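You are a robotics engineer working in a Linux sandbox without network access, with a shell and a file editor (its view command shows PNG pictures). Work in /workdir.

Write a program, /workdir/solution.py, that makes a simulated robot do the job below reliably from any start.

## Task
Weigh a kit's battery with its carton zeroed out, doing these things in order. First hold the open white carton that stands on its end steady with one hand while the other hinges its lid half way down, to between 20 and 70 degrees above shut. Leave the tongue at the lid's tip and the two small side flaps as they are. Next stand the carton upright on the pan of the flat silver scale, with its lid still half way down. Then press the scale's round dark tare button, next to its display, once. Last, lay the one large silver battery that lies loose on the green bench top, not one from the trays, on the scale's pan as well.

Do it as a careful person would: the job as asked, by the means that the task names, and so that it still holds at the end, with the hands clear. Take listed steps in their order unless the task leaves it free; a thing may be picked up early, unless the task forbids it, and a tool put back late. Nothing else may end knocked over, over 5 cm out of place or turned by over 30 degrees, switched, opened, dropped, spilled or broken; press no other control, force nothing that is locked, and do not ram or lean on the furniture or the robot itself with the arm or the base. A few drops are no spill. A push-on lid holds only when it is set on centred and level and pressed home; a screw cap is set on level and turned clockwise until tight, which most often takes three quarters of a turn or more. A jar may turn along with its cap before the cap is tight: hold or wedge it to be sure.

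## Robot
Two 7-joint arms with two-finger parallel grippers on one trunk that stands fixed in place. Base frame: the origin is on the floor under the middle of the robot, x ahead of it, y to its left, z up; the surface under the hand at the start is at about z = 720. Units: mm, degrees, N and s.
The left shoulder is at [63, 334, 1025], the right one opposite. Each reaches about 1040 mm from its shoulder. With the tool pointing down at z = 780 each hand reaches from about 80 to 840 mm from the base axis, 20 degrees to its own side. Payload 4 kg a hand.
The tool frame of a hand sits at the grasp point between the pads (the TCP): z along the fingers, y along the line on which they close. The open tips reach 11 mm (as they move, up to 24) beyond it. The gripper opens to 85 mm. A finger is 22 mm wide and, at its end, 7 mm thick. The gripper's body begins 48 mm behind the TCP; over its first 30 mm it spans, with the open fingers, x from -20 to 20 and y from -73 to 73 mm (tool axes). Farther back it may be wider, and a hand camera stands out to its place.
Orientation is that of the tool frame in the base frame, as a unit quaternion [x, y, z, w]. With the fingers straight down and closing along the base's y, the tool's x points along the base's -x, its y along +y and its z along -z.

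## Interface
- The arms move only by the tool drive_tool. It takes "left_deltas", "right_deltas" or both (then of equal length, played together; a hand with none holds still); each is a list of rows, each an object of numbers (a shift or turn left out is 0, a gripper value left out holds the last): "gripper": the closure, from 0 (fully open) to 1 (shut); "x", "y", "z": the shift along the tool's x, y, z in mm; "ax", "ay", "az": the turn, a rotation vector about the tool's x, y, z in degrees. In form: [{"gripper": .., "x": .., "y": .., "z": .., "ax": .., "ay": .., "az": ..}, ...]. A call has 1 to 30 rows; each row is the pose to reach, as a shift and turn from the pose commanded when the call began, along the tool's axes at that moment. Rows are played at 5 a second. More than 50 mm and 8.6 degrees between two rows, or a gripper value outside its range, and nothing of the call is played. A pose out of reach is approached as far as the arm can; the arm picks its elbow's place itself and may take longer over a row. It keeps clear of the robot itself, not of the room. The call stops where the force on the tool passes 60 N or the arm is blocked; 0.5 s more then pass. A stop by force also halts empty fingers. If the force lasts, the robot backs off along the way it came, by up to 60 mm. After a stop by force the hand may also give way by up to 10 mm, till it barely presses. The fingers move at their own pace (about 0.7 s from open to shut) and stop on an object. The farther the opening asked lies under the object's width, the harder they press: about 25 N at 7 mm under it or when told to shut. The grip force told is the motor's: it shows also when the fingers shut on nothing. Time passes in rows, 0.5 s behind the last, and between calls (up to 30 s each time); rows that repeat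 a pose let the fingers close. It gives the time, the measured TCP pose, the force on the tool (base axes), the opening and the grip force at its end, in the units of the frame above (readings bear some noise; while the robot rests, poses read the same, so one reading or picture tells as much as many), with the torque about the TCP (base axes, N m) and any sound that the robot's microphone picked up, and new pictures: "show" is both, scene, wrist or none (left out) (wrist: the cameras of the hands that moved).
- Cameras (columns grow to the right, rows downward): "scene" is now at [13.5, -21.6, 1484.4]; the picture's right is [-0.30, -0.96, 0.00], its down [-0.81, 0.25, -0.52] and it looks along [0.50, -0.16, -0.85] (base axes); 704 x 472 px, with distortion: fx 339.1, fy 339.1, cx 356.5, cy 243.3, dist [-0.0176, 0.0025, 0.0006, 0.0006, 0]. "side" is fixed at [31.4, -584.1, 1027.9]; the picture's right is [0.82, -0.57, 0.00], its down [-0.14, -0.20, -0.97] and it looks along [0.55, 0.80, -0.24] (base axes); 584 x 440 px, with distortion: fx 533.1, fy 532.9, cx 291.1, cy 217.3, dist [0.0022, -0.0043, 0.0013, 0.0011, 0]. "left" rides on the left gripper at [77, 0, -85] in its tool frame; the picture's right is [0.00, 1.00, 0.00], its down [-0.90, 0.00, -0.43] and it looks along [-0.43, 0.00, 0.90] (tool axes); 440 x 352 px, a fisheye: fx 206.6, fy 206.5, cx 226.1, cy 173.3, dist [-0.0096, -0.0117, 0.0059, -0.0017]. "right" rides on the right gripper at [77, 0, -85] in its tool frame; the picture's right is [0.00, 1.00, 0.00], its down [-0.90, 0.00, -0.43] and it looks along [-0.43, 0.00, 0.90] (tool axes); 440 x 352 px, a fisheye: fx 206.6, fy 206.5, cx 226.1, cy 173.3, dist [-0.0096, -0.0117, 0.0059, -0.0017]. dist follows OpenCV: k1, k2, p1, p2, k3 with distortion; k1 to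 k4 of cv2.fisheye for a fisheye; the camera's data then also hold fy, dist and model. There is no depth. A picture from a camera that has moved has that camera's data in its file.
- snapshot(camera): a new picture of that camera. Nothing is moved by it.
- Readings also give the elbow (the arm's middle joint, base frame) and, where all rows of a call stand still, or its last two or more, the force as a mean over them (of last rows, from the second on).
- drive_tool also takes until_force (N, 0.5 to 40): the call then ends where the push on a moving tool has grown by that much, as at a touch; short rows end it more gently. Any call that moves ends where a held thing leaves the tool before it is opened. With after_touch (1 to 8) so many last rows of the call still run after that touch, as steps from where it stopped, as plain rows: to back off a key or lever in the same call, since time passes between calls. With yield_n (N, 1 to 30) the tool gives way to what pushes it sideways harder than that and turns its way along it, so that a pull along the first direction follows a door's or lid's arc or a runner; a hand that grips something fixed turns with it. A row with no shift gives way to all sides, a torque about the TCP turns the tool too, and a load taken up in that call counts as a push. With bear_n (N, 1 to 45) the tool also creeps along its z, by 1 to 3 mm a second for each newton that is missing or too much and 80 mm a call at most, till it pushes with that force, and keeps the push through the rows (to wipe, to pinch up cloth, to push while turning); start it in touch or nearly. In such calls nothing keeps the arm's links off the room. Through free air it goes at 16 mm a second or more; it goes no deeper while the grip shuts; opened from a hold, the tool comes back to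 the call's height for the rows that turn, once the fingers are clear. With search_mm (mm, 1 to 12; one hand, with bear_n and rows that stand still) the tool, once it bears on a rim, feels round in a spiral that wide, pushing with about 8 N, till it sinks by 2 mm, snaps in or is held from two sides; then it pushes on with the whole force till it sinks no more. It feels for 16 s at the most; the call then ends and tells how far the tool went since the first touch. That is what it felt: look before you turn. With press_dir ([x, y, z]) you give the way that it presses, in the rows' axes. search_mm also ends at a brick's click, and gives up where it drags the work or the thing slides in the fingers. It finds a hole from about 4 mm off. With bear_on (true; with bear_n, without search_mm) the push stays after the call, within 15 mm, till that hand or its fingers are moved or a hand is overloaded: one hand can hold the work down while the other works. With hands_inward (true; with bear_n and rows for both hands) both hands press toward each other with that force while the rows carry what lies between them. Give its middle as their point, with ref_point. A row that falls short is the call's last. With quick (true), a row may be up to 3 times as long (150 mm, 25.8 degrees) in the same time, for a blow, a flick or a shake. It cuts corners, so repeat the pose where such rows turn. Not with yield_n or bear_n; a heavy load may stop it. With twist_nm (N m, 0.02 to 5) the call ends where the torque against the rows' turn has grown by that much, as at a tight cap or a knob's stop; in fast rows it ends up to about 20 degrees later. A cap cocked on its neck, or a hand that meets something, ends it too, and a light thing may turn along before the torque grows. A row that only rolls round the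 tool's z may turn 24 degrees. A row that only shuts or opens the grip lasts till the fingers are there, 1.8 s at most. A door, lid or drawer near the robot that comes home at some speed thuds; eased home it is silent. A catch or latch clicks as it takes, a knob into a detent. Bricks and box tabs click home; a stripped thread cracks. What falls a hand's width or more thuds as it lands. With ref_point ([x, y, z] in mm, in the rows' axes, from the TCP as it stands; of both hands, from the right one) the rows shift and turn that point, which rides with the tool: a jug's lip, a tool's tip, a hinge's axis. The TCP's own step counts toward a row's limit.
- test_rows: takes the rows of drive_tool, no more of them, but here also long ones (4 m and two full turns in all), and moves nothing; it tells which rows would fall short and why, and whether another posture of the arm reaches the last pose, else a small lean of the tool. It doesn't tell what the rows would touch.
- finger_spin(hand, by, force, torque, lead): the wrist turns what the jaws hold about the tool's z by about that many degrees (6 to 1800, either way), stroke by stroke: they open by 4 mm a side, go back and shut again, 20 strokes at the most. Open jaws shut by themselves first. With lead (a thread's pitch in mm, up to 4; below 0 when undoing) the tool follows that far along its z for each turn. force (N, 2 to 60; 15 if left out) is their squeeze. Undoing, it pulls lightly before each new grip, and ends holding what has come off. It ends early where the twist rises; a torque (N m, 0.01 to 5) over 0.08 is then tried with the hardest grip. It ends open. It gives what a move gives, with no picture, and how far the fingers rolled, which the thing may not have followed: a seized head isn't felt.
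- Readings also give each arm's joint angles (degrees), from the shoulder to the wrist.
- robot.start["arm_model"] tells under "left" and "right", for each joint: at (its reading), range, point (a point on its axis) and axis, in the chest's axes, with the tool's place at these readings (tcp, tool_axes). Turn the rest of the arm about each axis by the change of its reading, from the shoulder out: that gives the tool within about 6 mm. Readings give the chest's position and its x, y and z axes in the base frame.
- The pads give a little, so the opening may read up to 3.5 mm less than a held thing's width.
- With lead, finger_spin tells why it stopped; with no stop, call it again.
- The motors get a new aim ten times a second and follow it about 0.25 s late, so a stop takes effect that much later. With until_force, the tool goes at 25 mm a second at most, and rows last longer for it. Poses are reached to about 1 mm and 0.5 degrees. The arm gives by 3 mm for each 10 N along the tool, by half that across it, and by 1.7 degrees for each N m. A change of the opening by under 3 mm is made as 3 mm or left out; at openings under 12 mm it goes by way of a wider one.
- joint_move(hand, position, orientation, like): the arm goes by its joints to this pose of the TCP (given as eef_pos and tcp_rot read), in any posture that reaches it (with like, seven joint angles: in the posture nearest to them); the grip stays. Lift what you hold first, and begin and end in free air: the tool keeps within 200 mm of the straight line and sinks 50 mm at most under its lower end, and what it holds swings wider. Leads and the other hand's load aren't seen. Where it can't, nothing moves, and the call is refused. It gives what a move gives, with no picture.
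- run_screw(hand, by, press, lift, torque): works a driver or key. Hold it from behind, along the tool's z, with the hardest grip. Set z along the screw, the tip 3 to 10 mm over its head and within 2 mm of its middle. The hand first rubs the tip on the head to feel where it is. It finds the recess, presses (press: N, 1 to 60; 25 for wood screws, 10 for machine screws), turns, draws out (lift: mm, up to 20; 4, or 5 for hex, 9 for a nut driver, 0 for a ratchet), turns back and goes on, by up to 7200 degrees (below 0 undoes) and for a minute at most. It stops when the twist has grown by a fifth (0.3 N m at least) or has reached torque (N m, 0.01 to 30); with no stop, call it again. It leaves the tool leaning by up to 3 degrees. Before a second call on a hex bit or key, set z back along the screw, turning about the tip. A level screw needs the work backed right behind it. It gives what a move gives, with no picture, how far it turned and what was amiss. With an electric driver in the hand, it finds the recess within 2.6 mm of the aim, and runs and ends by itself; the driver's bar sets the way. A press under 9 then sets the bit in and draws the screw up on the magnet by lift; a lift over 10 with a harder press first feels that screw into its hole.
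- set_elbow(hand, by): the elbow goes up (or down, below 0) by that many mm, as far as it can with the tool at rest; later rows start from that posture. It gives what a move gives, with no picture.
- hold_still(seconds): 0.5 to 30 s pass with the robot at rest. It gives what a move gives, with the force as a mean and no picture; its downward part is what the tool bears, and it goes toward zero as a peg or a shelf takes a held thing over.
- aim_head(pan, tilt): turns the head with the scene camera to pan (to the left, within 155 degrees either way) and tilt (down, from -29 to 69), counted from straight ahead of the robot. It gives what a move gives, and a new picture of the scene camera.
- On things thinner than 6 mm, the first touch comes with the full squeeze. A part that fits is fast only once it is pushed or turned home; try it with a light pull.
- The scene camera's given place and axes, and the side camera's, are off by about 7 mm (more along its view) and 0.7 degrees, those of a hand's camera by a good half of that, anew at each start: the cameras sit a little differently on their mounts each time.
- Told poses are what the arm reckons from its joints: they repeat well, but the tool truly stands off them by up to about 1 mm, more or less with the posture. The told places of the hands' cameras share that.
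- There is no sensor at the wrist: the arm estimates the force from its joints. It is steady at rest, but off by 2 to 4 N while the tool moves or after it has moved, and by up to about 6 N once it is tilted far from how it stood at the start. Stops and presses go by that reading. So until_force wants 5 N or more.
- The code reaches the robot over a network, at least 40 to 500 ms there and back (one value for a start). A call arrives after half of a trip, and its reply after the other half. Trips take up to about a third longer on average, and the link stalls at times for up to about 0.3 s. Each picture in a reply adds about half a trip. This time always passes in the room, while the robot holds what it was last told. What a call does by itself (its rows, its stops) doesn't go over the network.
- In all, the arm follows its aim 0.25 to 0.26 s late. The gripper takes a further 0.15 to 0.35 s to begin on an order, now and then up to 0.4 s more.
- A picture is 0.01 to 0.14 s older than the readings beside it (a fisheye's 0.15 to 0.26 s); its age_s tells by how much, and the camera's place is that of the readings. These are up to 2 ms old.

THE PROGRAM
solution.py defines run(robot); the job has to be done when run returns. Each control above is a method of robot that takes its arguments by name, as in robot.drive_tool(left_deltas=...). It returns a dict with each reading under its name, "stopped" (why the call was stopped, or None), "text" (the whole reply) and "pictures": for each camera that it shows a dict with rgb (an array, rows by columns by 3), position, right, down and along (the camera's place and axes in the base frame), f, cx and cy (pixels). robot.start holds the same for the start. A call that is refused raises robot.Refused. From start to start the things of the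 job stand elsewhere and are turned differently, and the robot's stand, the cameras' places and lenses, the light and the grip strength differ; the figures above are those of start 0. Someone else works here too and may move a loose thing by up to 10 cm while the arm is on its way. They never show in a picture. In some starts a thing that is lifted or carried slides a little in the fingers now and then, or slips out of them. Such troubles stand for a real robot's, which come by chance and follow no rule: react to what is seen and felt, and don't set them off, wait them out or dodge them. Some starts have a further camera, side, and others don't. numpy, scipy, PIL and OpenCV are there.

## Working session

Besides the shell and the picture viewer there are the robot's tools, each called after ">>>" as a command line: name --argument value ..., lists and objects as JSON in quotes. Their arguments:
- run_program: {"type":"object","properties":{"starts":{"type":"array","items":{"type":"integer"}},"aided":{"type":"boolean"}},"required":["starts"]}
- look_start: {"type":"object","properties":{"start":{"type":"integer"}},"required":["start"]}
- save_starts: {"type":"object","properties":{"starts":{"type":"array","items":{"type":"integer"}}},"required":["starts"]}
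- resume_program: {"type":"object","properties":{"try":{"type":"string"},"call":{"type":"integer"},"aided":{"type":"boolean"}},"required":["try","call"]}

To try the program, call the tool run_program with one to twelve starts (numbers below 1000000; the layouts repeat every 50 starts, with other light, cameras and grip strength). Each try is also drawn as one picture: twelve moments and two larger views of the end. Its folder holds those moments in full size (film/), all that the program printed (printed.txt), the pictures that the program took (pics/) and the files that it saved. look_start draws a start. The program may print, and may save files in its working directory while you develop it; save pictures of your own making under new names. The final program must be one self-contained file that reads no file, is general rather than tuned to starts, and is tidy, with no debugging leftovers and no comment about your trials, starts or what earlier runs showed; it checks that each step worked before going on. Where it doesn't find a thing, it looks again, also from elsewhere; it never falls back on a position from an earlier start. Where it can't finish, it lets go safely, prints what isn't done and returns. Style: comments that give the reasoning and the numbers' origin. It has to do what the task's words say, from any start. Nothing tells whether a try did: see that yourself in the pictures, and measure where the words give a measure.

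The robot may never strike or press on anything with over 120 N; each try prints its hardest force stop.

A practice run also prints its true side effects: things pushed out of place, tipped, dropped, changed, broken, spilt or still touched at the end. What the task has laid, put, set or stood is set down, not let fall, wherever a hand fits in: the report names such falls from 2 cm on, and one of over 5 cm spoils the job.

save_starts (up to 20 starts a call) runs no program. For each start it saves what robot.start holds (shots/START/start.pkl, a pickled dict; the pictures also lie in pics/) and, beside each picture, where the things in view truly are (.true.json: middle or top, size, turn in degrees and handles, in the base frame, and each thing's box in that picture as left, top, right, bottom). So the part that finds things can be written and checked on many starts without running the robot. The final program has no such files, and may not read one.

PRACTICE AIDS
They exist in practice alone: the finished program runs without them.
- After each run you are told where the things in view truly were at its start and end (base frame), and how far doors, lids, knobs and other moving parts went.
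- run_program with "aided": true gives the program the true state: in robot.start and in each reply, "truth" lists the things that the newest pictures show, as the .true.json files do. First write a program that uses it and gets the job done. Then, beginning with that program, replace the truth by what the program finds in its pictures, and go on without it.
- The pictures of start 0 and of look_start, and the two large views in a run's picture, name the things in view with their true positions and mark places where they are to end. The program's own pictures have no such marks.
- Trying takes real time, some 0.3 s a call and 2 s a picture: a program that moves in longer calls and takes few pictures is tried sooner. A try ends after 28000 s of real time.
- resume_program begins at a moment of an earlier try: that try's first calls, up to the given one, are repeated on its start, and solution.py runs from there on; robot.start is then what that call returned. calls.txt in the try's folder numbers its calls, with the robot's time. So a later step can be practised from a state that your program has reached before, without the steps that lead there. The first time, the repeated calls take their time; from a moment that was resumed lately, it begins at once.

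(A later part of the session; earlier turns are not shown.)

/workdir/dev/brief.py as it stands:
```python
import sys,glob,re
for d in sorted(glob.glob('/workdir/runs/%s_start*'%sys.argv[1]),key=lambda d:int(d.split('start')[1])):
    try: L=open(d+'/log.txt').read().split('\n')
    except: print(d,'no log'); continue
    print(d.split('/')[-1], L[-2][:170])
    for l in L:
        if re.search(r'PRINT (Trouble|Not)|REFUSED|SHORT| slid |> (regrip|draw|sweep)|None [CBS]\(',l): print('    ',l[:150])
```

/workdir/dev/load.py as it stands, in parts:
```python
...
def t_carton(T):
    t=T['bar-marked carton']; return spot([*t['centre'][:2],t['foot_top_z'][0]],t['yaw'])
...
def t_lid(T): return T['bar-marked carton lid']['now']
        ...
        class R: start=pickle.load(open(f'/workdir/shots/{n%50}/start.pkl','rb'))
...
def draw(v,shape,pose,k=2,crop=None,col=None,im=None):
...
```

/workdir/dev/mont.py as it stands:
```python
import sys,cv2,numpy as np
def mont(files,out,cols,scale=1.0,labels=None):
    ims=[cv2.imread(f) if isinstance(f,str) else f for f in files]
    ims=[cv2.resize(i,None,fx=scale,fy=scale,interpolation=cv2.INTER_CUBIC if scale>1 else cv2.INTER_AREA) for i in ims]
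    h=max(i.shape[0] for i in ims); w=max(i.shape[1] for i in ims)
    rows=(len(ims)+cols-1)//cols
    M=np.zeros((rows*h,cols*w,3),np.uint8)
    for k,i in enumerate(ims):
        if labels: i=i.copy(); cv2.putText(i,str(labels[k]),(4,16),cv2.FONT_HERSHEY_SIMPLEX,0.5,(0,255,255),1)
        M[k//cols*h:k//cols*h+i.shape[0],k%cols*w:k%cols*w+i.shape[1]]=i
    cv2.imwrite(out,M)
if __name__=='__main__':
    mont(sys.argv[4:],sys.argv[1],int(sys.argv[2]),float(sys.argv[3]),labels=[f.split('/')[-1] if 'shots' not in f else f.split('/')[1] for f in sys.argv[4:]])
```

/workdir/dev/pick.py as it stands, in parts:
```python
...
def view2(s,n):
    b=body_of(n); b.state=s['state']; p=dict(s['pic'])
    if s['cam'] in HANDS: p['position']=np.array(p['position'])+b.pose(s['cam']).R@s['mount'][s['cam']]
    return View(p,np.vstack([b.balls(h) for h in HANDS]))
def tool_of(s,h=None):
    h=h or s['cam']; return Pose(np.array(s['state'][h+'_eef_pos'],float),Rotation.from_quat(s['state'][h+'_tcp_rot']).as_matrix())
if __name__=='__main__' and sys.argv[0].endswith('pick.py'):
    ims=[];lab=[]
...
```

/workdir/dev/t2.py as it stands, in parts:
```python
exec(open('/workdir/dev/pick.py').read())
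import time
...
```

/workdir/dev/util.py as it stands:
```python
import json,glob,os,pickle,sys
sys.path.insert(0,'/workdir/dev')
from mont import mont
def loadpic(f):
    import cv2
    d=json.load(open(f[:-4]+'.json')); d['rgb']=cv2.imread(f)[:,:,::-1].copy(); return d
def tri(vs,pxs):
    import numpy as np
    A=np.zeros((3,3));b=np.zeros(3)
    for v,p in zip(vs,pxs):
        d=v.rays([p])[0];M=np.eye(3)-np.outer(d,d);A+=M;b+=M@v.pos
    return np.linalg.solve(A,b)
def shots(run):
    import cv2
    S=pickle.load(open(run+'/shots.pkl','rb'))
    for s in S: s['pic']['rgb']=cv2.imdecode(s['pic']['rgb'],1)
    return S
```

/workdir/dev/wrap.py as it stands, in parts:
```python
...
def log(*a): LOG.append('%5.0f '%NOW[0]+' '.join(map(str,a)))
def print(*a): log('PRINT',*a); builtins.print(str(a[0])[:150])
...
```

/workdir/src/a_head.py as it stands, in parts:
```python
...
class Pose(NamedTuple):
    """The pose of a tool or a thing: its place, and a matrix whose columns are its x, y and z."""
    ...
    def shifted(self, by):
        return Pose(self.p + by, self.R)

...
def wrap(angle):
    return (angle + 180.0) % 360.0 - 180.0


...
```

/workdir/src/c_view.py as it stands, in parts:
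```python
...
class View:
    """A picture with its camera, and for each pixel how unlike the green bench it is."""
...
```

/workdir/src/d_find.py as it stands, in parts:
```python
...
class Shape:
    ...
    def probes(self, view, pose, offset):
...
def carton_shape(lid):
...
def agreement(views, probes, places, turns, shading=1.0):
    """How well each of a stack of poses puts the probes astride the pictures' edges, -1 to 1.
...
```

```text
truly, at the start (base frame, mm): bar-marked carton middle [408.0, 95.0, 769.0], turned -93.0 degrees; bar-marked carton lid middle [424.0, 94.0, 827.0], turned to 118.0 degrees (shut 0.0, open 150.0); packing scale pan top [618.0, 130.0, 738.0], turned -90.0 degrees; packing scale tare button middle [514.0, 75.0, 739.0], slid to -0.0 (shut 0.0, open 2.0); large battery middle [242.0, -103.0, 724.0], turned -113.0 degrees; bar-marked carton plain-side flap middle [408.0, 63.0, 824.0], turned to 100.0 degrees (shut 0.0, open 120.0); bar-marked carton tongue middle [431.0, 94.0, 841.0], turned to 106.0 degrees (shut 18.0, open 108.0); sealed kit carton middle [530.0, 350.0, 731.0], turned 170.0 degrees; bar-marked carton seam-side flap middle [412.0, 127.0, 824.0], turned to 100.0 degrees (shut 0.0, open 120.0); sealed kit carton middle [520.0, 480.0, 731.0], turned -175.0 degrees; rubber stamp middle [530.0, -30.0, 759.0], turned 95.0 degrees; kit tub lid middle [560.0, -335.0, 826.0], turned 90.0 degrees; ink pad middle [580.0, -150.0, 728.0], turned 90.0 degrees; black parts bag middle [718.0, 431.0, 742.0]; packing scale middle [600.0, 130.0, 729.0], turned -90.0 degrees; tester power switch middle [355.0, 647.0, 768.0], slid to -0.0 (shut 0.0, open 12.0)
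truly, at the end (base frame, mm): bar-marked carton middle [649.0, 157.0, 787.0], turned -63.0 degrees; bar-marked carton lid middle [652.0, 159.0, 843.0], turned to 47.7 degrees (shut 0.0, open 150.0); packing scale pan top [618.0, 130.0, 738.0], turned -90.0 degrees; packing scale tare button middle [514.0, 75.0, 739.0], slid to -0.0 (shut 0.0, open 2.0); large battery middle [611.0, 89.0, 742.0], turned 0.0 degrees; kit tub lid middle [560.0, -335.0, 826.0], turned 90.0 degrees; sealed kit carton middle [530.0, 350.0, 731.0], turned 170.0 degrees; clear kit tub middle [560.0, -335.0, 770.0], turned 90.0 degrees; bar-marked carton seam-side flap middle [636.0, 186.0, 842.0], turned to 99.1 degrees (shut 0.0, open 120.0); sealed kit carton middle [520.0, 480.0, 731.0], turned -175.0 degrees; bar-marked carton tongue middle [643.0, 154.0, 855.0], turned to 106.2 degrees (shut 18.0, open 108.0); ink pad middle [580.0, -150.0, 728.0], turned 90.0 degrees; rubber stamp middle [530.0, -30.0, 759.0], turned 95.0 degrees; packing scale middle [600.0, 130.0, 729.0], turned -90.0 degrees; tester power switch middle [355.0, 647.0, 768.0], slid to -0.0 (shut 0.0, open 12.0); black parts bag middle [718.0, 431.0, 742.0]
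truly, parts that move: bar-marked carton lid turns from 0 (shut) to 150 (open) degrees: 118 at the start, 45.8 to 118 on the way, 47.7 at the end; packing scale tare button slides from 0 (shut) to 2 (open) mm: -0 at the start, -0 to -0 on the way, -0 at the end; bar-marked carton plain-side flap turns from 0 (shut) to 120 (open) degrees: 100 at the start, 99.2 to 100 on the way, 99.2 at the end; bar-marked carton tongue turns from 18 (shut) to 108 (open) degrees: 106 at the start, 106 to 106.2 on the way, 106.2 at the end; bar-marked carton seam-side flap turns from 0 (shut) to 120 (open) degrees: 100 at the start, 99.1 to 100 on the way, 99.1 at the end; tester power switch slides from 0 (shut) to 12 (open) mm: -0 at the start, -0 to -0 on the way, -0 at the end; test key slides from 0 (shut) to 4 (open) mm: -0 at the start, -0 to -0 on the way, -0 at the end
Done: the carton stands on the pan with its lid at about 46 degrees, the scale is tared and the battery lies on the pan.

start 51: the program ran to its end; ended at 456 s after 222 calls; force stops 0; side effects: none; picture: runs/015_start51/film.png
truly, at the start (base frame, mm): bar-marked carton middle [401.0, 59.0, 769.0], turned 65.0 degrees; bar-marked carton lid middle [387.0, 66.0, 827.0], turned to 118.0 degrees (shut 0.0, open 150.0); packing scale pan top [618.0, 80.0, 738.0], turned -90.0 degrees; packing scale tare button middle [514.0, 25.0, 739.0], slid to -0.0 (shut 0.0, open 2.0); large battery middle [341.0, -131.0, 724.0], turned 171.0 degrees; rubber stamp middle [530.0, -80.0, 759.0], turned 95.0 degrees; sealed kit carton middle [530.0, 300.0, 731.0], turned 170.0 degrees; kit tub lid middle [560.0, -385.0, 826.0], turned 90.0 degrees; bar-marked carton plain-side flap middle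 [413.0, 89.0, 824.0], turned to 100.0 degrees (shut 0.0, open 120.0); ink pad middle [580.0, -200.0, 728.0], turned 90.0 degrees; bar-marked carton seam-side flap middle [386.0, 31.0, 824.0], turned to 100.0 degrees (shut 0.0, open 120.0); bar-marked carton tongue middle [380.0, 69.0, 841.0], turned to 106.0 degrees (shut 18.0, open 108.0); sealed kit carton middle [520.0, 430.0, 731.0], turned -175.0 degrees; clear kit tub middle [560.0, -385.0, 770.0], turned 90.0 degrees; parts scoop middle [720.0, -65.0, 741.0], turned -175.0 degrees; black parts bag middle [718.0, 381.0, 742.0]
truly, at the end (base frame, mm): bar-marked carton middle [658.0, 107.0, 787.0], turned 102.0 degrees; bar-marked carton lid middle [653.0, 106.0, 844.0], turned to 50.8 degrees (shut 0.0, open 150.0); packing scale pan top [618.0, 80.0, 738.0], turned -90.0 degrees; packing scale tare button middle [514.0, 25.0, 739.0], slid to -0.0 (shut 0.0, open 2.0); large battery middle [604.0, 34.0, 742.0], turned 1.0 degrees; bar-marked carton plain-side flap middle [649.0, 138.0, 842.0], turned to 98.9 degrees (shut 0.0, open 120.0); bar-marked carton tongue middle [663.0, 109.0, 856.0], turned to 106.2 degrees (shut 18.0, open 108.0); rubber stamp middle [530.0, -80.0, 759.0], turned 95.0 degrees; sealed kit carton middle [530.0, 300.0, 731.0], turned 170.0 degrees; kit tub lid middle [560.0, -385.0, 826.0], turned 90.0 degrees; ink pad middle [580.0, -200.0, 728.0], turned 90.0 degrees; bar-marked carton seam-side flap middle [662.0, 76.0, 842.0], turned to 98.9 degrees (shut 0.0, open 120.0); sealed kit carton middle [520.0, 430.0, 731.0], turned -175.0 degrees; clear kit tub middle [560.0, -385.0, 770.0], turned 90.0 degrees; black parts bag middle [718.0, 381.0, 742.0]; parts scoop middle [720.0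, -65.0, 741.0], turned -175.0 degrees
truly, parts that move: bar-marked carton lid turns from 0 (shut) to 150 (open) degrees: 118 at the start, 48.2 to 118 on the way, 50.8 at the end; packing scale tare button slides from 0 (shut) to 2 (open) mm: -0 at the start, -0 to -0 on the way, -0 at the end; bar-marked carton plain-side flap turns from 0 (shut) to 120 (open) degrees: 100 at the start, 98.9 to 100 on the way, 98.9 at the end; bar-marked carton seam-side flap turns from 0 (shut) to 120 (open) degrees: 100 at the start, 98.9 to 100 on the way, 98.9 at the end; bar-marked carton tongue turns from 18 (shut) to 108 (open) degrees: 106 at the start, 106 to 106.2 on the way, 106.2 at the end; tester power switch slides from 0 (shut) to 12 (open) mm: -0 at the start, -0 to -0 on the way, -0 at the end; test key slides from 0 (shut) to 4 (open) mm: -0 at the start, -0 to -0 on the way, -0 at the end; add key slides from 0 (shut) to 4 (open) mm: -0 at the start, -0 to -0 on the way, -0 at the end
Trouble: the battery is not where it was.
Trouble: the battery slipped out of the fingers.
Done: the carton stands on the pan with its lid at about 49 degrees, the scale is tared and the battery lies on the pan.

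start 52: the program ran to its end; ended at 233 s after 171 calls; force stops 0; side effects: none; picture: runs/015_start52/film.png
truly, at the start (base frame, mm): bar-marked carton middle [464.0, 21.0, 769.0], turned 1.0 degrees; bar-marked carton lid middle [464.0, 37.0, 827.0], turned to 118.0 degrees (shut 0.0, open 150.0); packing scale pan top [668.0, 180.0, 738.0], turned -90.0 degrees; packing scale tare button middle [564.0, 125.0, 739.0], slid to -0.0 (shut 0.0, open 2.0); large battery middle [383.0, -146.0, 724.0], turned 59.0 degrees; kit tub lid middle [610.0, -285.0, 826.0], turned 90.0 degrees; bar-marked carton plain-side flap middle [496.0, 24.0, 824.0], turned to 100.0 degrees (shut 0.0, open 120.0); clear kit tub middle [610.0, -285.0, 770.0], turned 90.0 degrees; bar-marked carton seam-side flap middle [432.0, 23.0, 824.0], turned to 100.0 degrees (shut 0.0, open 120.0); bar-marked carton tongue middle [464.0, 44.0, 841.0], turned to 106.0 degrees (shut 18.0, open 108.0); ink pad middle [630.0, -100.0, 728.0], turned 90.0 degrees; rubber stamp middle [580.0, 20.0, 759.0], turned 95.0 degrees; packing scale middle [650.0, 180.0, 729.0], turned -90.0 degrees; sealed kit carton middle [580.0, 400.0, 731.0], turned 170.0 degrees; tape dispenser middle [790.0, -290.0, 756.0], turned 114.0 degrees; lot card middle [800.0, -100.0, 720.0], turned 99.0 degrees
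truly, at the end (base frame, mm): bar-marked carton middle [696.0, 224.0, 787.0], turned 1.0 degrees; bar-marked carton lid middle [696.0, 228.0, 843.0], turned to 46.3 degrees (shut 0.0, open 150.0); packing scale pan top [668.0, 180.0, 738.0], turned -90.0 degrees; packing scale tare button middle [564.0, 125.0, 739.0], slid to -0.0 (shut 0.0, open 2.0); large battery middle [627.0, 165.0, 742.0], turned 90.0 degrees; kit tub lid middle [610.0, -285.0, 826.0], turned 90.0 degrees; clear kit tub middle [610.0, -285.0, 770.0], turned 90.0 degrees; bar-marked carton seam-side flap middle [664.0, 225.0, 842.0], turned to 99.2 degrees (shut 0.0, open 120.0); sealed kit carton middle [580.0, 400.0, 731.0], turned 170.0 degrees; bar-marked carton tongue middle [696.0, 217.0, 854.0], turned to 106.1 degrees (shut 18.0, open 108.0); sealed kit carton middle [570.0, 530.0, 731.0], turned -175.0 degrees; ink pad middle [630.0, -100.0, 728.0], turned 90.0 degrees; packing scale middle [650.0, 180.0, 729.0], turned -90.0 degrees; rubber stamp middle [580.0, 20.0, 759.0], turned 95.0 degrees; tester power switch middle [405.0, 697.0, 768.0], slid to -0.0 (shut 0.0, open 12.0)
truly, parts that move: bar-marked carton lid turns from 0 (shut) to 150 (open) degrees: 118 at the start, 44.6 to 118 on the way, 46.3 at the end; packing scale tare button slides from 0 (shut) to 2 (open) mm: -0 at the start, -0 to -0 on the way, -0 at the end; bar-marked carton plain-side flap turns from 0 (shut) to 120 (open) degrees: 100 at the start, 99.3 to 100 on the way, 99.3 at the end; bar-marked carton seam-side flap turns from 0 (shut) to 120 (open) degrees: 100 at the start, 99.2 to 100 on the way, 99.2 at the end; bar-marked carton tongue turns from 18 (shut) to 108 (open) degrees: 106 at the start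, 106 to 106.1 on the way, 106.1 at the end; tester power switch slides from 0 (shut) to 12 (open) mm: -0 at the start, -0 to -0 on the way, -0 at the end; test key slides from 0 (shut) to 4 (open) mm: -0 at the start, -0 to -0 on the way, -0 at the end
Done: the carton stands on the pan with its lid at about 44 degrees, the scale is tared and the battery lies on the pan.
```

```bash
cd /workdir && python dev/brief.py 015; echo; grep -h lid_angle runs/01[45]_start*/log.txt | awk '{d=$4-$6; printf "%s/%s ", $4,$6} END{print ""}'; echo; grep -n -E "lid_angle|plan_holds|stop|load|plan_stand" runs/015_start29/log.txt | cut -c1-200
```

```text
015_start21   207 END C(650 152 738 y-70 t0) B(588 80 738 y0 t0) S(600 130 720 y0 t0) lid 49 closest (27, 'rubber stamp', 'left', 128)
015_start22   315 END C(703 204 738 y72 t0) B(633 151 738 y75 t0) S(650 180 720 y0 t0) lid 48 closest (33, 'rubber stamp', 'right', 108)
       218 PRINT Trouble: the battery is not where it was.
015_start23   204 END C(642 209 738 y-141 t0) B(574 146 738 y90 t0) S(600 180 720 y0 t0) lid 34 closest (28, 'rubber stamp', 'left', 137)
        10 find_carton #4 None C(420 109 720 y159 t0)
015_start24   249 END C(735 175 738 y-8 t0) B(680 103 738 y106 t0) S(700 130 720 y0 t0) lid 43 closest (28, 'rubber stamp', 'right', 157)
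        88 slid #20 (566 185 754 y25 t1) 0.46 exp (565 184 748 y25 t0) C(565 184 747 y25 t0) S(700 130 720 y0 t0)
        92 slid #22 (553 185 740 y21 t0) 0.44 exp (554 186 748 y21 t0) C(553 186 741 y21 t1) S(700 130 720 y0 t0)
015_start25   230 END C(693 158 738 y43 t0) B(620 96 738 y90 t0) S(650 130 720 y0 t0) lid 46 closest (28, 'rubber stamp', 'left', 155)
015_start26   260 END C(644 158 738 y-138 t0) B(577 97 738 y89 t0) S(600 130 720 y0 t0) lid 46 closest (27, 'rubber stamp', 'left', 171)
       112 slid #21 (570 134 741 y-138 t0) 0.63 exp (570 134 748 y-138 t0) C(571 135 743 y-138 t0) S(600 130 720 y0 t0)
015_start27   282 END C(662 205 738 y83 t0) B(589 153 738 y76 t0) S(600 180 720 y0 t0) lid 45 closest (27, 'rubber stamp', 'left', 142)
       191 PRINT Trouble: the battery slipped out of the fingers.
015_start28   270 END C(650 156 738 y116 t0) B(584 104 738 y75 t0) S(600 130 720 y0 t0) lid 50 closest (26, 'rubber stamp', 'left', 43)
       165 > draw_cell_out
015_start29   295 END C(694 108 738 y-131 t0) B(635 35 738 y0 t0) S(650 80 720 y0 t0) lid 35 closest (27, 'rubber stamp', 'left', 149)
       164 > draw_cell_out
       270 slid #55 (630 35 758 y-1 t7) 0.51 exp (633 34 754 y-1 t0) B(632 34 753 y-1 t0)
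015_start50   271 END C(649 157 738 y-63 t0) B(595 89 738 y0 t0) S(600 130 720 y0 t0) lid 48 closest (27, 'rubber stamp', 'left', 176)
015_start51   453 END C(658 107 738 y102 t0) B(588 34 738 y1 t0) S(600 80 720 y0 t0) lid 51 closest (28, 'rubber stamp', 'left', 205)
        99 slid #14 (409 89 723 y72 t2) 0.70 exp (410 92 748 y72 t0) C(408 87 720 y72 t0) S(600 80 720 y0 t0)
        99 > regrip_carton
       260 PRINT Trouble: the battery is not where it was.
       333 PRINT Trouble: the battery slipped out of the fingers.
015_start52   232 END C(696 224 738 y1 t0) B(627 149 738 y90 t0) S(650 180 720 y0 t0) lid 46 closest (35, 'rubber stamp', 'left', 153)

115.0/118 40.0/40 40.0/42 115.0/118 44.0/43 44.0/44 118.0/118 42.0/43 46.0/45 116.0/118 48.0/48 48.0/49 117.0/118 29.0/31 30.0/33 118.0/118 40.0/42 41.0/43 115.0/118 46.0/45 46.0/46 114.0/118 41.0/43 44.0/45 120.0/118 49.0/49 48.0/50 116.0/118 44.0/45 44.0/46 116.0/118 46.0/48 48.0/49 120.0/118 48.0/46 47.0/48 118.0/118 51.0/32 32.0/34 116.0/118 45.0/40 41.0/43 119.0/118 45.0/45 45.0/46 117.0/118 44.0/44 46.0/46 117.0/118 45.0/44 45.0/45 118.0/118 48.0/48 48.0/49 134.0/118 54.0/33 53.0/35 116.0/118 46.0/46 46.0/48 117.0/118 49.0/48 49.0/51 116.0/118 45.0/45 44.0/46 

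5:   11 plan_holds [(49, 'left', 90, 34.0, 21), (68, 'left', 90, 24.0, 49), (90, 'left', 180, 34.0, 64)]
10:   50 load #9 (448 40 720 y-176 t0) 0.75 off [-0.8 -0.4  2.8] 0.5 C(448 38 720 y-176 t0)
11:   50 lid_angle #10 134.0 lid 118
12:   72 lid_angle #11 54.0 lid 33
13:   77 load #12 (448 40 720 y-176 t0) 0.61 off [-0.9 -0.3  0.7] 0.1 C(448 39 720 y-176 t0)
14:   77 plan_stand (448 40 748 y-176 t0) (694 110 748 y-131 t0)
28:  111    stop stopped in row 10 (left hand): the force on the tool changed by as much as  None ('left', np.float64(788.5), np.float64(-0.0))
31:  114 lid_angle #28 53.0 lid 35
37:  152    stop None click ('left', np.float64(770.1), np.float64(0.0))
65:  257 load #51 (411 -83 720 y-75 t0) 0.84 off [ 0.1 -2.6 -0.6] 0.2 B(411 -81 720 y-76 t0)
71:  277    stop stopped in row 15 (right hand): the force on the tool changed by as much as None ('right', np.float64(762.8), np.float64(1.0))
72:  279    stop stopped in row 5 (right hand): the force on the tool changed by as much as  None ('right', np.float64(762.9), np.float64(-0.0))
```

```bash
cd /workdir && grep -h -E "lid_angle|plan_holds" runs/015_start23/log.txt runs/014_start17/log.txt | cut -c1-150; cat dev/load.py; python dev/pick.py 3 1.2 015_start29:10,11,28 015_start23:13,14 014_start17:11
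```

```text
   21 plan_holds [(73, 'left', 90, 34.0, 8), (135, 'left', 90, 24.0, 44), (148, 'right', 180, 34.0, 92)]
   62 lid_angle #13 118.0 lid 118
   82 lid_angle #14 51.0 lid 32
  113 lid_angle #31 32.0 lid 34
   10 plan_holds [(107, 'left', 90, 24.0, 86), (108, 'left', 90, 34.0, 79), (111, 'right', 180, 24.0, 48)]
   48 lid_angle #10 117.0 lid 118
   68 lid_angle #11 29.0 lid 31
  101 lid_angle #28 30.0 lid 33
import time
for f in ('a_head','b_arm','c_view','d_find','e_plan'):
    import os
    if os.path.exists(f'/workdir/src/{f}.py'): exec(open(f'/workdir/src/{f}.py').read())
exec(open('/workdir/dev/util.py').read())
np.set_printoptions(precision=1,suppress=True,linewidth=200)
def t_carton(T):
    t=T['bar-marked carton']; return spot([*t['centre'][:2],t['foot_top_z'][0]],t['yaw'])
def t_scale(T):
    t=T['packing scale pan']; yaw=t['yaw']+90; return spot(np.array(t['top'])-heading(yaw)*18-UP*18,yaw)
def t_cell(T):
    t=T['large battery']; return spot([*(np.array(t['centre'])-heading(t['yaw'])*16)[:2],t['foot_top_z'][0]],t['yaw'])
def t_lid(T): return T['bar-marked carton lid']['now']
def err(a,b): return np.r_[a.p-b.p,wrap(a.yaw-b.yaw)]
_b={}
def body_of(n):
    if n not in _b:
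        class R: start=pickle.load(open(f'/workdir/shots/{n%50}/start.pkl','rb'))
        _b[n]=Body(R)
    return _b[n]
def view_of(s,n):
    b=body_of(n); st=s['state']
    if 'left_eef_pos' not in st: return View(s['pic'],np.zeros((0,4)))
    b.state=st; p=dict(s['pic'])
    if s['cam'] in HANDS:
        h=s['cam']
        if (n,h) not in _m:
            b.state=b.robot.start; _m[n,h]=mount_error(View(b.state['pictures'][h],np.zeros((0,4))),b.pose(h)); b.state=st
        p['position']=np.array(p['position'])+b.pose(h).R@_m[n,h]
    return View(p,np.vstack([b.balls(h) for h in HANDS]))
_m={}
def draw(v,shape,pose,k=2,crop=None,col=None,im=None):
    if im is None: im=cv2.resize(v.rgb.astype(np.uint8)[:,:,::-1],None,fx=k,fy=k,interpolation=cv2.INTER_CUBIC)
    pr=shape.probes(v,pose,0.4)
    px=(v.project(pose.world((pr.inner+pr.outer)/2))+.5)*k-.5
    for p,o in zip(px,pr.outline): cv2.circle(im,(int(round(p[0])),int(round(p[1]))),1,col or ((0,0,255) if o else (255,128,0)),-1)
    if crop:
        c=(px.min(0)+px.max(0))/2 if len(px) else np.array(im.shape[1::-1])/2
        im=cv2.getRectSubPix(im,(crop,crop),(float(round(c[0])),float(round(c[1]))))
    return im
def hmap(taken):
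    H=(taken*np.arange(1,13)).max(2)
    return cv2.applyColorMap((H[::-1,::-1]*21).astype(np.uint8),cv2.COLORMAP_JET)
def survey_of(r,tag='survey'):
    n=int(r.split('start')[1]); S=[s for s in shots(r) if s['tag']==tag][:3]; V=[view_of(s,n) for s in S]
    if not V: return n,None,None,None
    e=head_error(V[0],V[1:]); V[0].place=V[0].place+e
    return n,V,S[-1]['truth'],e
```

View /workdir/dev/m.png

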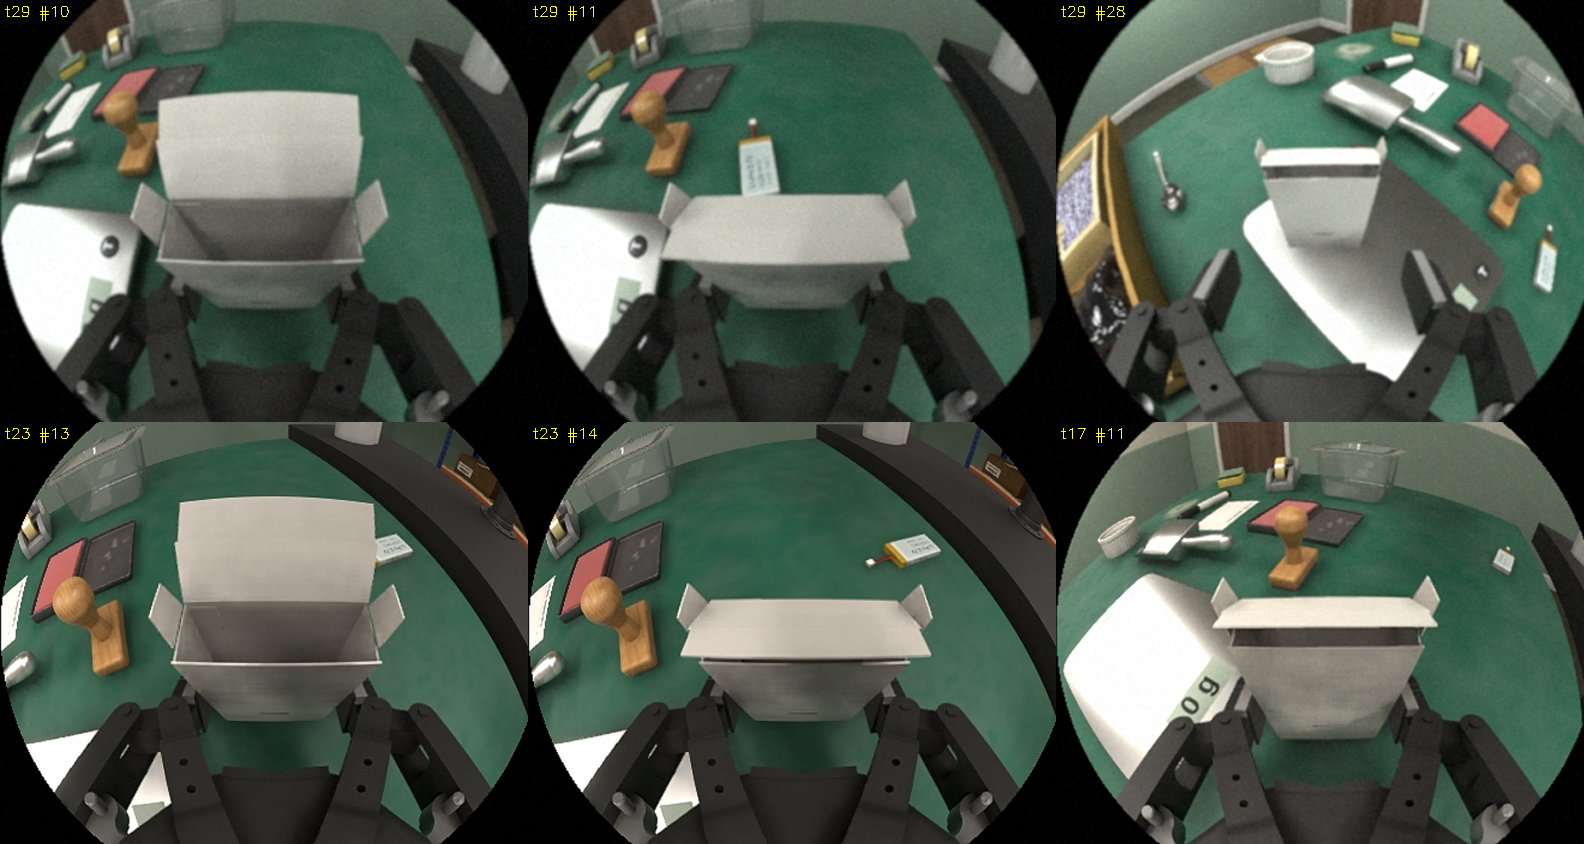

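```bash
cd /workdir && cat dev/util.py | head -40; cat > dev/t.py <<'E'
exec(open('/workdir/dev/pick.py').read().replace("__name__=='__main__'","False"))
ims=[];lab=[]
for run,n,k,alts in (('runs/015_start29',29,11,(33,54)),('runs/015_start23',23,14,(32,51)),('runs/015_start29',29,10,(118,134))):
    s=shots(run)[k]; v=view2(s,n); c=t_carton(s['truth'])
    places = c.p + np.mgrid[-2:3, -2:3, -2:3].reshape(3, -1).T * 0.8
    turns = np.tile(c.R, (len(places), 1, 1))
    out=[]
    for lid in range(alts[0]-15,alts[1]+12,4):
        sh=carton_shape(lid); pr=[sh.probes(v,c,0.0)]; a=agreement([v],pr,places,turns); w=pr[0].weight.sum()
        out.append('%d:%.2f/%d/%d'%(lid,a.max(),w,(a.max()-.3)*w))
    print(run,k,' '.join(out))
    for lid in alts: ims.append(draw(v,carton_shape(lid),c,2,crop=520)); lab.append(str(lid))
mont(ims,'dev/m.png',4,0.75,labels=lab)
E
python dev/t.py
```

```text
import json,glob,os,pickle,sys
sys.path.insert(0,'/workdir/dev')
from mont import mont
def loadpic(f):
    import cv2
    d=json.load(open(f[:-4]+'.json')); d['rgb']=cv2.imread(f)[:,:,::-1].copy(); return d
def tri(vs,pxs):
    import numpy as np
    A=np.zeros((3,3));b=np.zeros(3)
    for v,p in zip(vs,pxs):
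        d=v.rays([p])[0];M=np.eye(3)-np.outer(d,d);A+=M;b+=M@v.pos
    return np.linalg.solve(A,b)
def shots(run):
    import cv2
    S=pickle.load(open(run+'/shots.pkl','rb'))
    for s in S: s['pic']['rgb']=cv2.imdecode(s['pic']['rgb'],1)
    return S
runs/015_start29 11 18:0.51/754/156 22:0.49/759/144 26:0.55/772/192 30:0.66/775/281 34:0.64/968/324 38:0.56/970/248 42:0.56/953/247 46:0.57/975/264 50:0.58/981/277 54:0.60/909/268 58:0.55/955/240 62:0.26/988/-40
runs/015_start23 14 17:0.53/753/174 21:0.55/763/194 25:0.59/768/220 29:0.71/772/313 33:0.67/942/352 37:0.57/945/253 41:0.59/943/272 45:0.63/958/318 49:0.64/927/316 53:0.63/911/303 57:0.27/949/-26 61:0.23/975/-71
runs/015_start29 10 103:0.54/1112/268 107:0.56/1111/290 111:0.50/1107/218 115:0.44/1105/159 119:0.44/1100/148 123:0.44/1096/148 127:0.43/1091/137 131:0.47/1085/187 135:0.59/1078/309 139:0.59/1071/307 143:0.59/1055/305
```

View /workdir/dev/m.png

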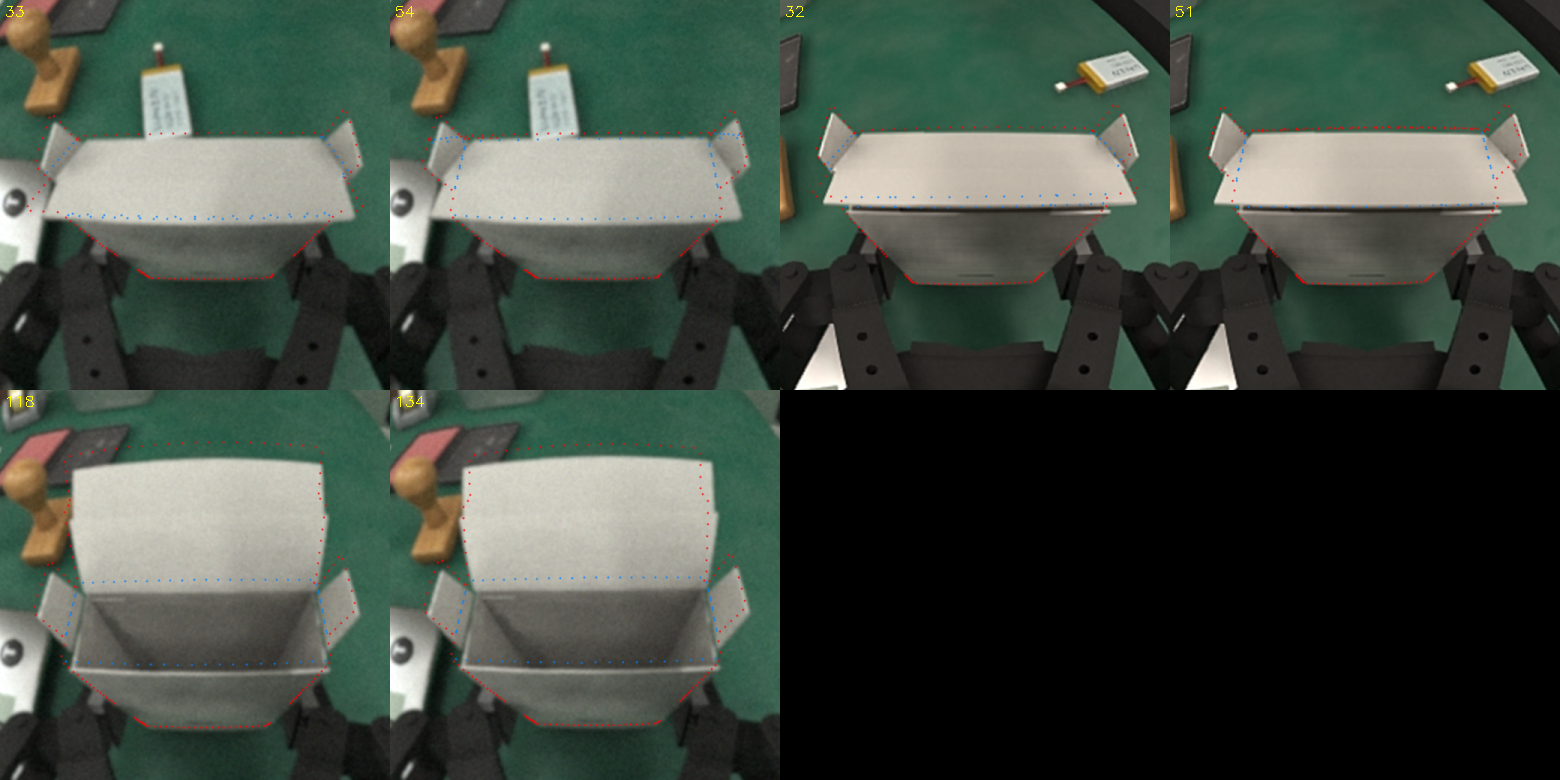

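```bash
cd /workdir && cat > dev/t.py <<'E'
exec(open('/workdir/dev/pick.py').read().replace("__name__=='__main__'","False"))
import re
D=[]
for run in sorted(glob.glob('runs/0[01][0-9]_start*')):
    if int(run[5:8]) not in (9,10,14,15) or not os.path.exists(run+'/log.txt'): continue
    n=int(run.split('start')[1]); L=open(run+'/log.txt').read(); S=None
    for m in re.finditer(r'lid_angle #(\d+) ([\d.]+) lid (\d+)',L):
        S=S or shots(run); s=S[int(m[1])]; c=t_carton(s['truth']); tool=tool_of(s)
        az=math.degrees(math.atan2(tool.R[1,2],tool.R[0,2])); front=abs(wrap(az-c.yaw-90))<30
        D.append((run[5:],int(m[1]),front,view2(s,n),c,t_lid(s['truth']),float(m[2])))
print(len(D),sum(d[2] for d in D))
pickle.dump([(a,b,f,v.__dict__,tuple(c),t,m) for a,b,f,v,c,t,m in D],open('dev/lids.pkl','wb'))
print([(d[0],d[1],d[5],d[6]) for d in D if d[2]])
E
python dev/t.py
cat > dev/t2.py <<'E'
exec(open('/workdir/dev/pick.py').read().replace("__name__=='__main__'","False"))
D=pickle.load(open('dev/lids.pkl','rb'))
rng=np.random.default_rng(1)
LIDS=list(range(0,136,3)); SH={l:carton_shape(l) for l in LIDS}
G=np.mgrid[-3:4,-3:4,-3:4].reshape(3,-1).T*1.0
out=[]
for i,(a,b,f,vd,c,t,m) in enumerate(D):
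    if not f and i%4: continue
    v=View.__new__(View); v.__dict__=vd; c=Pose(*c)
    for rep in range(3 if f else 1):
        cc=c.shifted(np.r_[rng.normal(0,1.2,2),0]); turns=np.tile(cc.R,(len(G),1,1)); A=[];W=[]
        for l in LIDS:
            pr=[SH[l].probes(v,cc,0.0)]; A.append(agreement([v],pr,cc.p+G,turns)); W.append(pr[0].weight.sum())
        out.append((a,b,f,t,np.array(A),np.array(W)))
pickle.dump((LIDS,G,out),open('dev/lids2.pkl','wb'))
E
time python dev/t2.py
```

```text
90 15
[('010_start12', 10, 118.0, 118.0), ('010_start12', 11, 35.7, 37.0), ('010_start12', 30, 37.4, 33.0), ('010_start5', 10, 118.0, 117.0), ('010_start5', 11, 33.1, 31.0), ('010_start5', 35, 35.7, 30.0), ('014_start17', 10, 118.0, 117.0), ('014_start17', 11, 31.2, 29.0), ('014_start17', 28, 32.8, 30.0), ('015_start23', 13, 118.0, 118.0), ('015_start23', 14, 32.5, 51.0), ('015_start23', 31, 33.9, 32.0), ('015_start29', 10, 117.9, 134.0), ('015_start29', 11, 32.7, 54.0), ('015_start29', 28, 34.6, 53.0)]
real	1m27.131s
user	1m5.719s
sys	0m25.906s
```

```bash
cd /workdir && cat > dev/t3.py <<'E'
import pickle,numpy as np
LIDS,G,out=pickle.load(open('/workdir/dev/lids2.pkl','rb')); LIDS=np.array(LIDS)
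for R in (2,3):
  for th in (0.3,0.4,0.5,0.6,None):
    for pen in (0,0.003):
        m=np.abs(G).max(1)<=R; e={True:[],False:[]}
        for a,b,f,t,A,W in out:
            s=(A[:,m]-pen*(G[m]**2).sum(1)).max(1)
            s=s if th is None else (s-th)*W
            e[f].append(LIDS[np.argmax(s)]-t)
        print(R,th,pen,*['%s n>8: %d/%d max %.0f rms %.1f |'%('front' if f else 'side',(np.abs(e[f])>8).sum(),len(e[f]),np.abs(e[f]).max(),np.sqrt(np.mean(np.square(e[f])))) for f in (True,False)])
E
python dev/t3.py
```

```text
2 0.3 0 front n>8: 4/45 max 24 rms 7.0 | side n>8: 0/18 max 6 rms 2.0 |
2 0.3 0.003 front n>8: 4/45 max 24 rms 7.1 | side n>8: 0/18 max 4 rms 1.7 |
2 0.4 0 front n>8: 2/45 max 24 rms 5.2 | side n>8: 0/18 max 6 rms 2.0 |
2 0.4 0.003 front n>8: 2/45 max 24 rms 5.2 | side n>8: 0/18 max 4 rms 1.8 |
2 0.5 0 front n>8: 1/45 max 13 rms 3.7 | side n>8: 0/18 max 6 rms 2.0 |
2 0.5 0.003 front n>8: 1/45 max 13 rms 3.8 | side n>8: 0/18 max 4 rms 1.8 |
2 0.6 0 front n>8: 1/45 max 64 rms 10.0 | side n>8: 0/18 max 6 rms 2.0 |
2 0.6 0.003 front n>8: 2/45 max 64 rms 13.8 | side n>8: 0/18 max 6 rms 2.2 |
2 None 0 front n>8: 2/45 max 18 rms 4.6 | side n>8: 0/18 max 6 rms 2.0 |
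2 None 0.003 front n>8: 2/45 max 18 rms 4.7 | side n>8: 0/18 max 4 rms 1.8 |
3 0.3 0 front n>8: 3/45 max 24 rms 6.7 | side n>8: 0/18 max 6 rms 1.9 |
3 0.3 0.003 front n>8: 3/45 max 24 rms 6.7 | side n>8: 0/18 max 6 rms 2.1 |
3 0.4 0 front n>8: 1/45 max 24 rms 4.7 | side n>8: 0/18 max 6 rms 1.9 |
3 0.4 0.003 front n>8: 1/45 max 24 rms 4.7 | side n>8: 0/18 max 6 rms 2.1 |
3 0.5 0 front n>8: 0/45 max 6 rms 3.0 | side n>8: 0/18 max 6 rms 1.9 |
3 0.5 0.003 front n>8: 0/45 max 6 rms 2.9 | side n>8: 1/18 max 45 rms 10.6 |
3 0.6 0 front n>8: 0/45 max 6 rms 3.0 | side n>8: 0/18 max 6 rms 1.9 |
3 0.6 0.003 front n>8: 0/45 max 6 rms 2.9 | side n>8: 1/18 max 45 rms 10.6 |
3 None 0 front n>8: 1/45 max 18 rms 4.0 | side n>8: 1/18 max 45 rms 10.6 |
3 None 0.003 front n>8: 1/45 max 18 rms 4.0 | side n>8: 1/18 max 45 rms 10.6 |
```

```bash
cd /workdir && cat > dev/t3.py <<'E'
import pickle,numpy as np
LIDS,G,out=pickle.load(open('/workdir/dev/lids2.pkl','rb')); LIDS=np.array(LIDS)
for th in (0.3,0.45,0.5):
    r=[]
    for a,b,f,t,A,W in out:
        s=(A.max(1)-th)*W; good=np.abs(LIDS-t)<=7; bad=np.abs(LIDS-t)>12
        r.append((round(s[good].max()-s[bad].max()),a,b,int(f),round(t),int(LIDS[bad][s[bad].argmax()]),round(A[good].max(),2)))
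    print(th,[tuple(map(lambda x:x if isinstance(x,str) else float(x),q)) for q in sorted(r)[:7]])
E
python dev/t3.py
```

```text
0.3 [(-18.0, '015_start29', 11.0, 1.0, 33.0, 57.0, 0.64), (-9.0, '015_start29', 11.0, 1.0, 33.0, 54.0, 0.63), (-6.0, '015_start29', 11.0, 1.0, 33.0, 57.0, 0.65), (7.0, '015_start23', 14.0, 1.0, 32.0, 54.0, 0.71), (13.0, '015_start23', 14.0, 1.0, 32.0, 48.0, 0.7), (20.0, '015_start52', 11.0, 0.0, 45.0, 0.0, 0.63), (31.0, '010_start5', 35.0, 1.0, 36.0, 21.0, 0.76)]
0.45 [(5.0, '015_start29', 11.0, 1.0, 33.0, 57.0, 0.64), (9.0, '015_start29', 11.0, 1.0, 33.0, 57.0, 0.63), (10.0, '015_start52', 11.0, 0.0, 45.0, 0.0, 0.63), (15.0, '015_start29', 11.0, 1.0, 33.0, 57.0, 0.65), (21.0, '015_start23', 14.0, 1.0, 32.0, 48.0, 0.7), (25.0, '015_start23', 14.0, 1.0, 32.0, 54.0, 0.71), (29.0, '014_start17', 28.0, 1.0, 33.0, 15.0, 0.74)]
0.5 [(7.0, '015_start52', 11.0, 0.0, 45.0, 0.0, 0.63), (9.0, '015_start29', 11.0, 1.0, 33.0, 57.0, 0.63), (12.0, '015_start29', 11.0, 1.0, 33.0, 57.0, 0.64), (21.0, '015_start23', 14.0, 1.0, 32.0, 51.0, 0.7), (23.0, '015_start29', 11.0, 1.0, 33.0, 57.0, 0.65), (25.0, '014_start17', 28.0, 1.0, 33.0, 15.0, 0.74), (26.0, '014_start17', 28.0, 1.0, 33.0, 15.0, 0.76)]
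```

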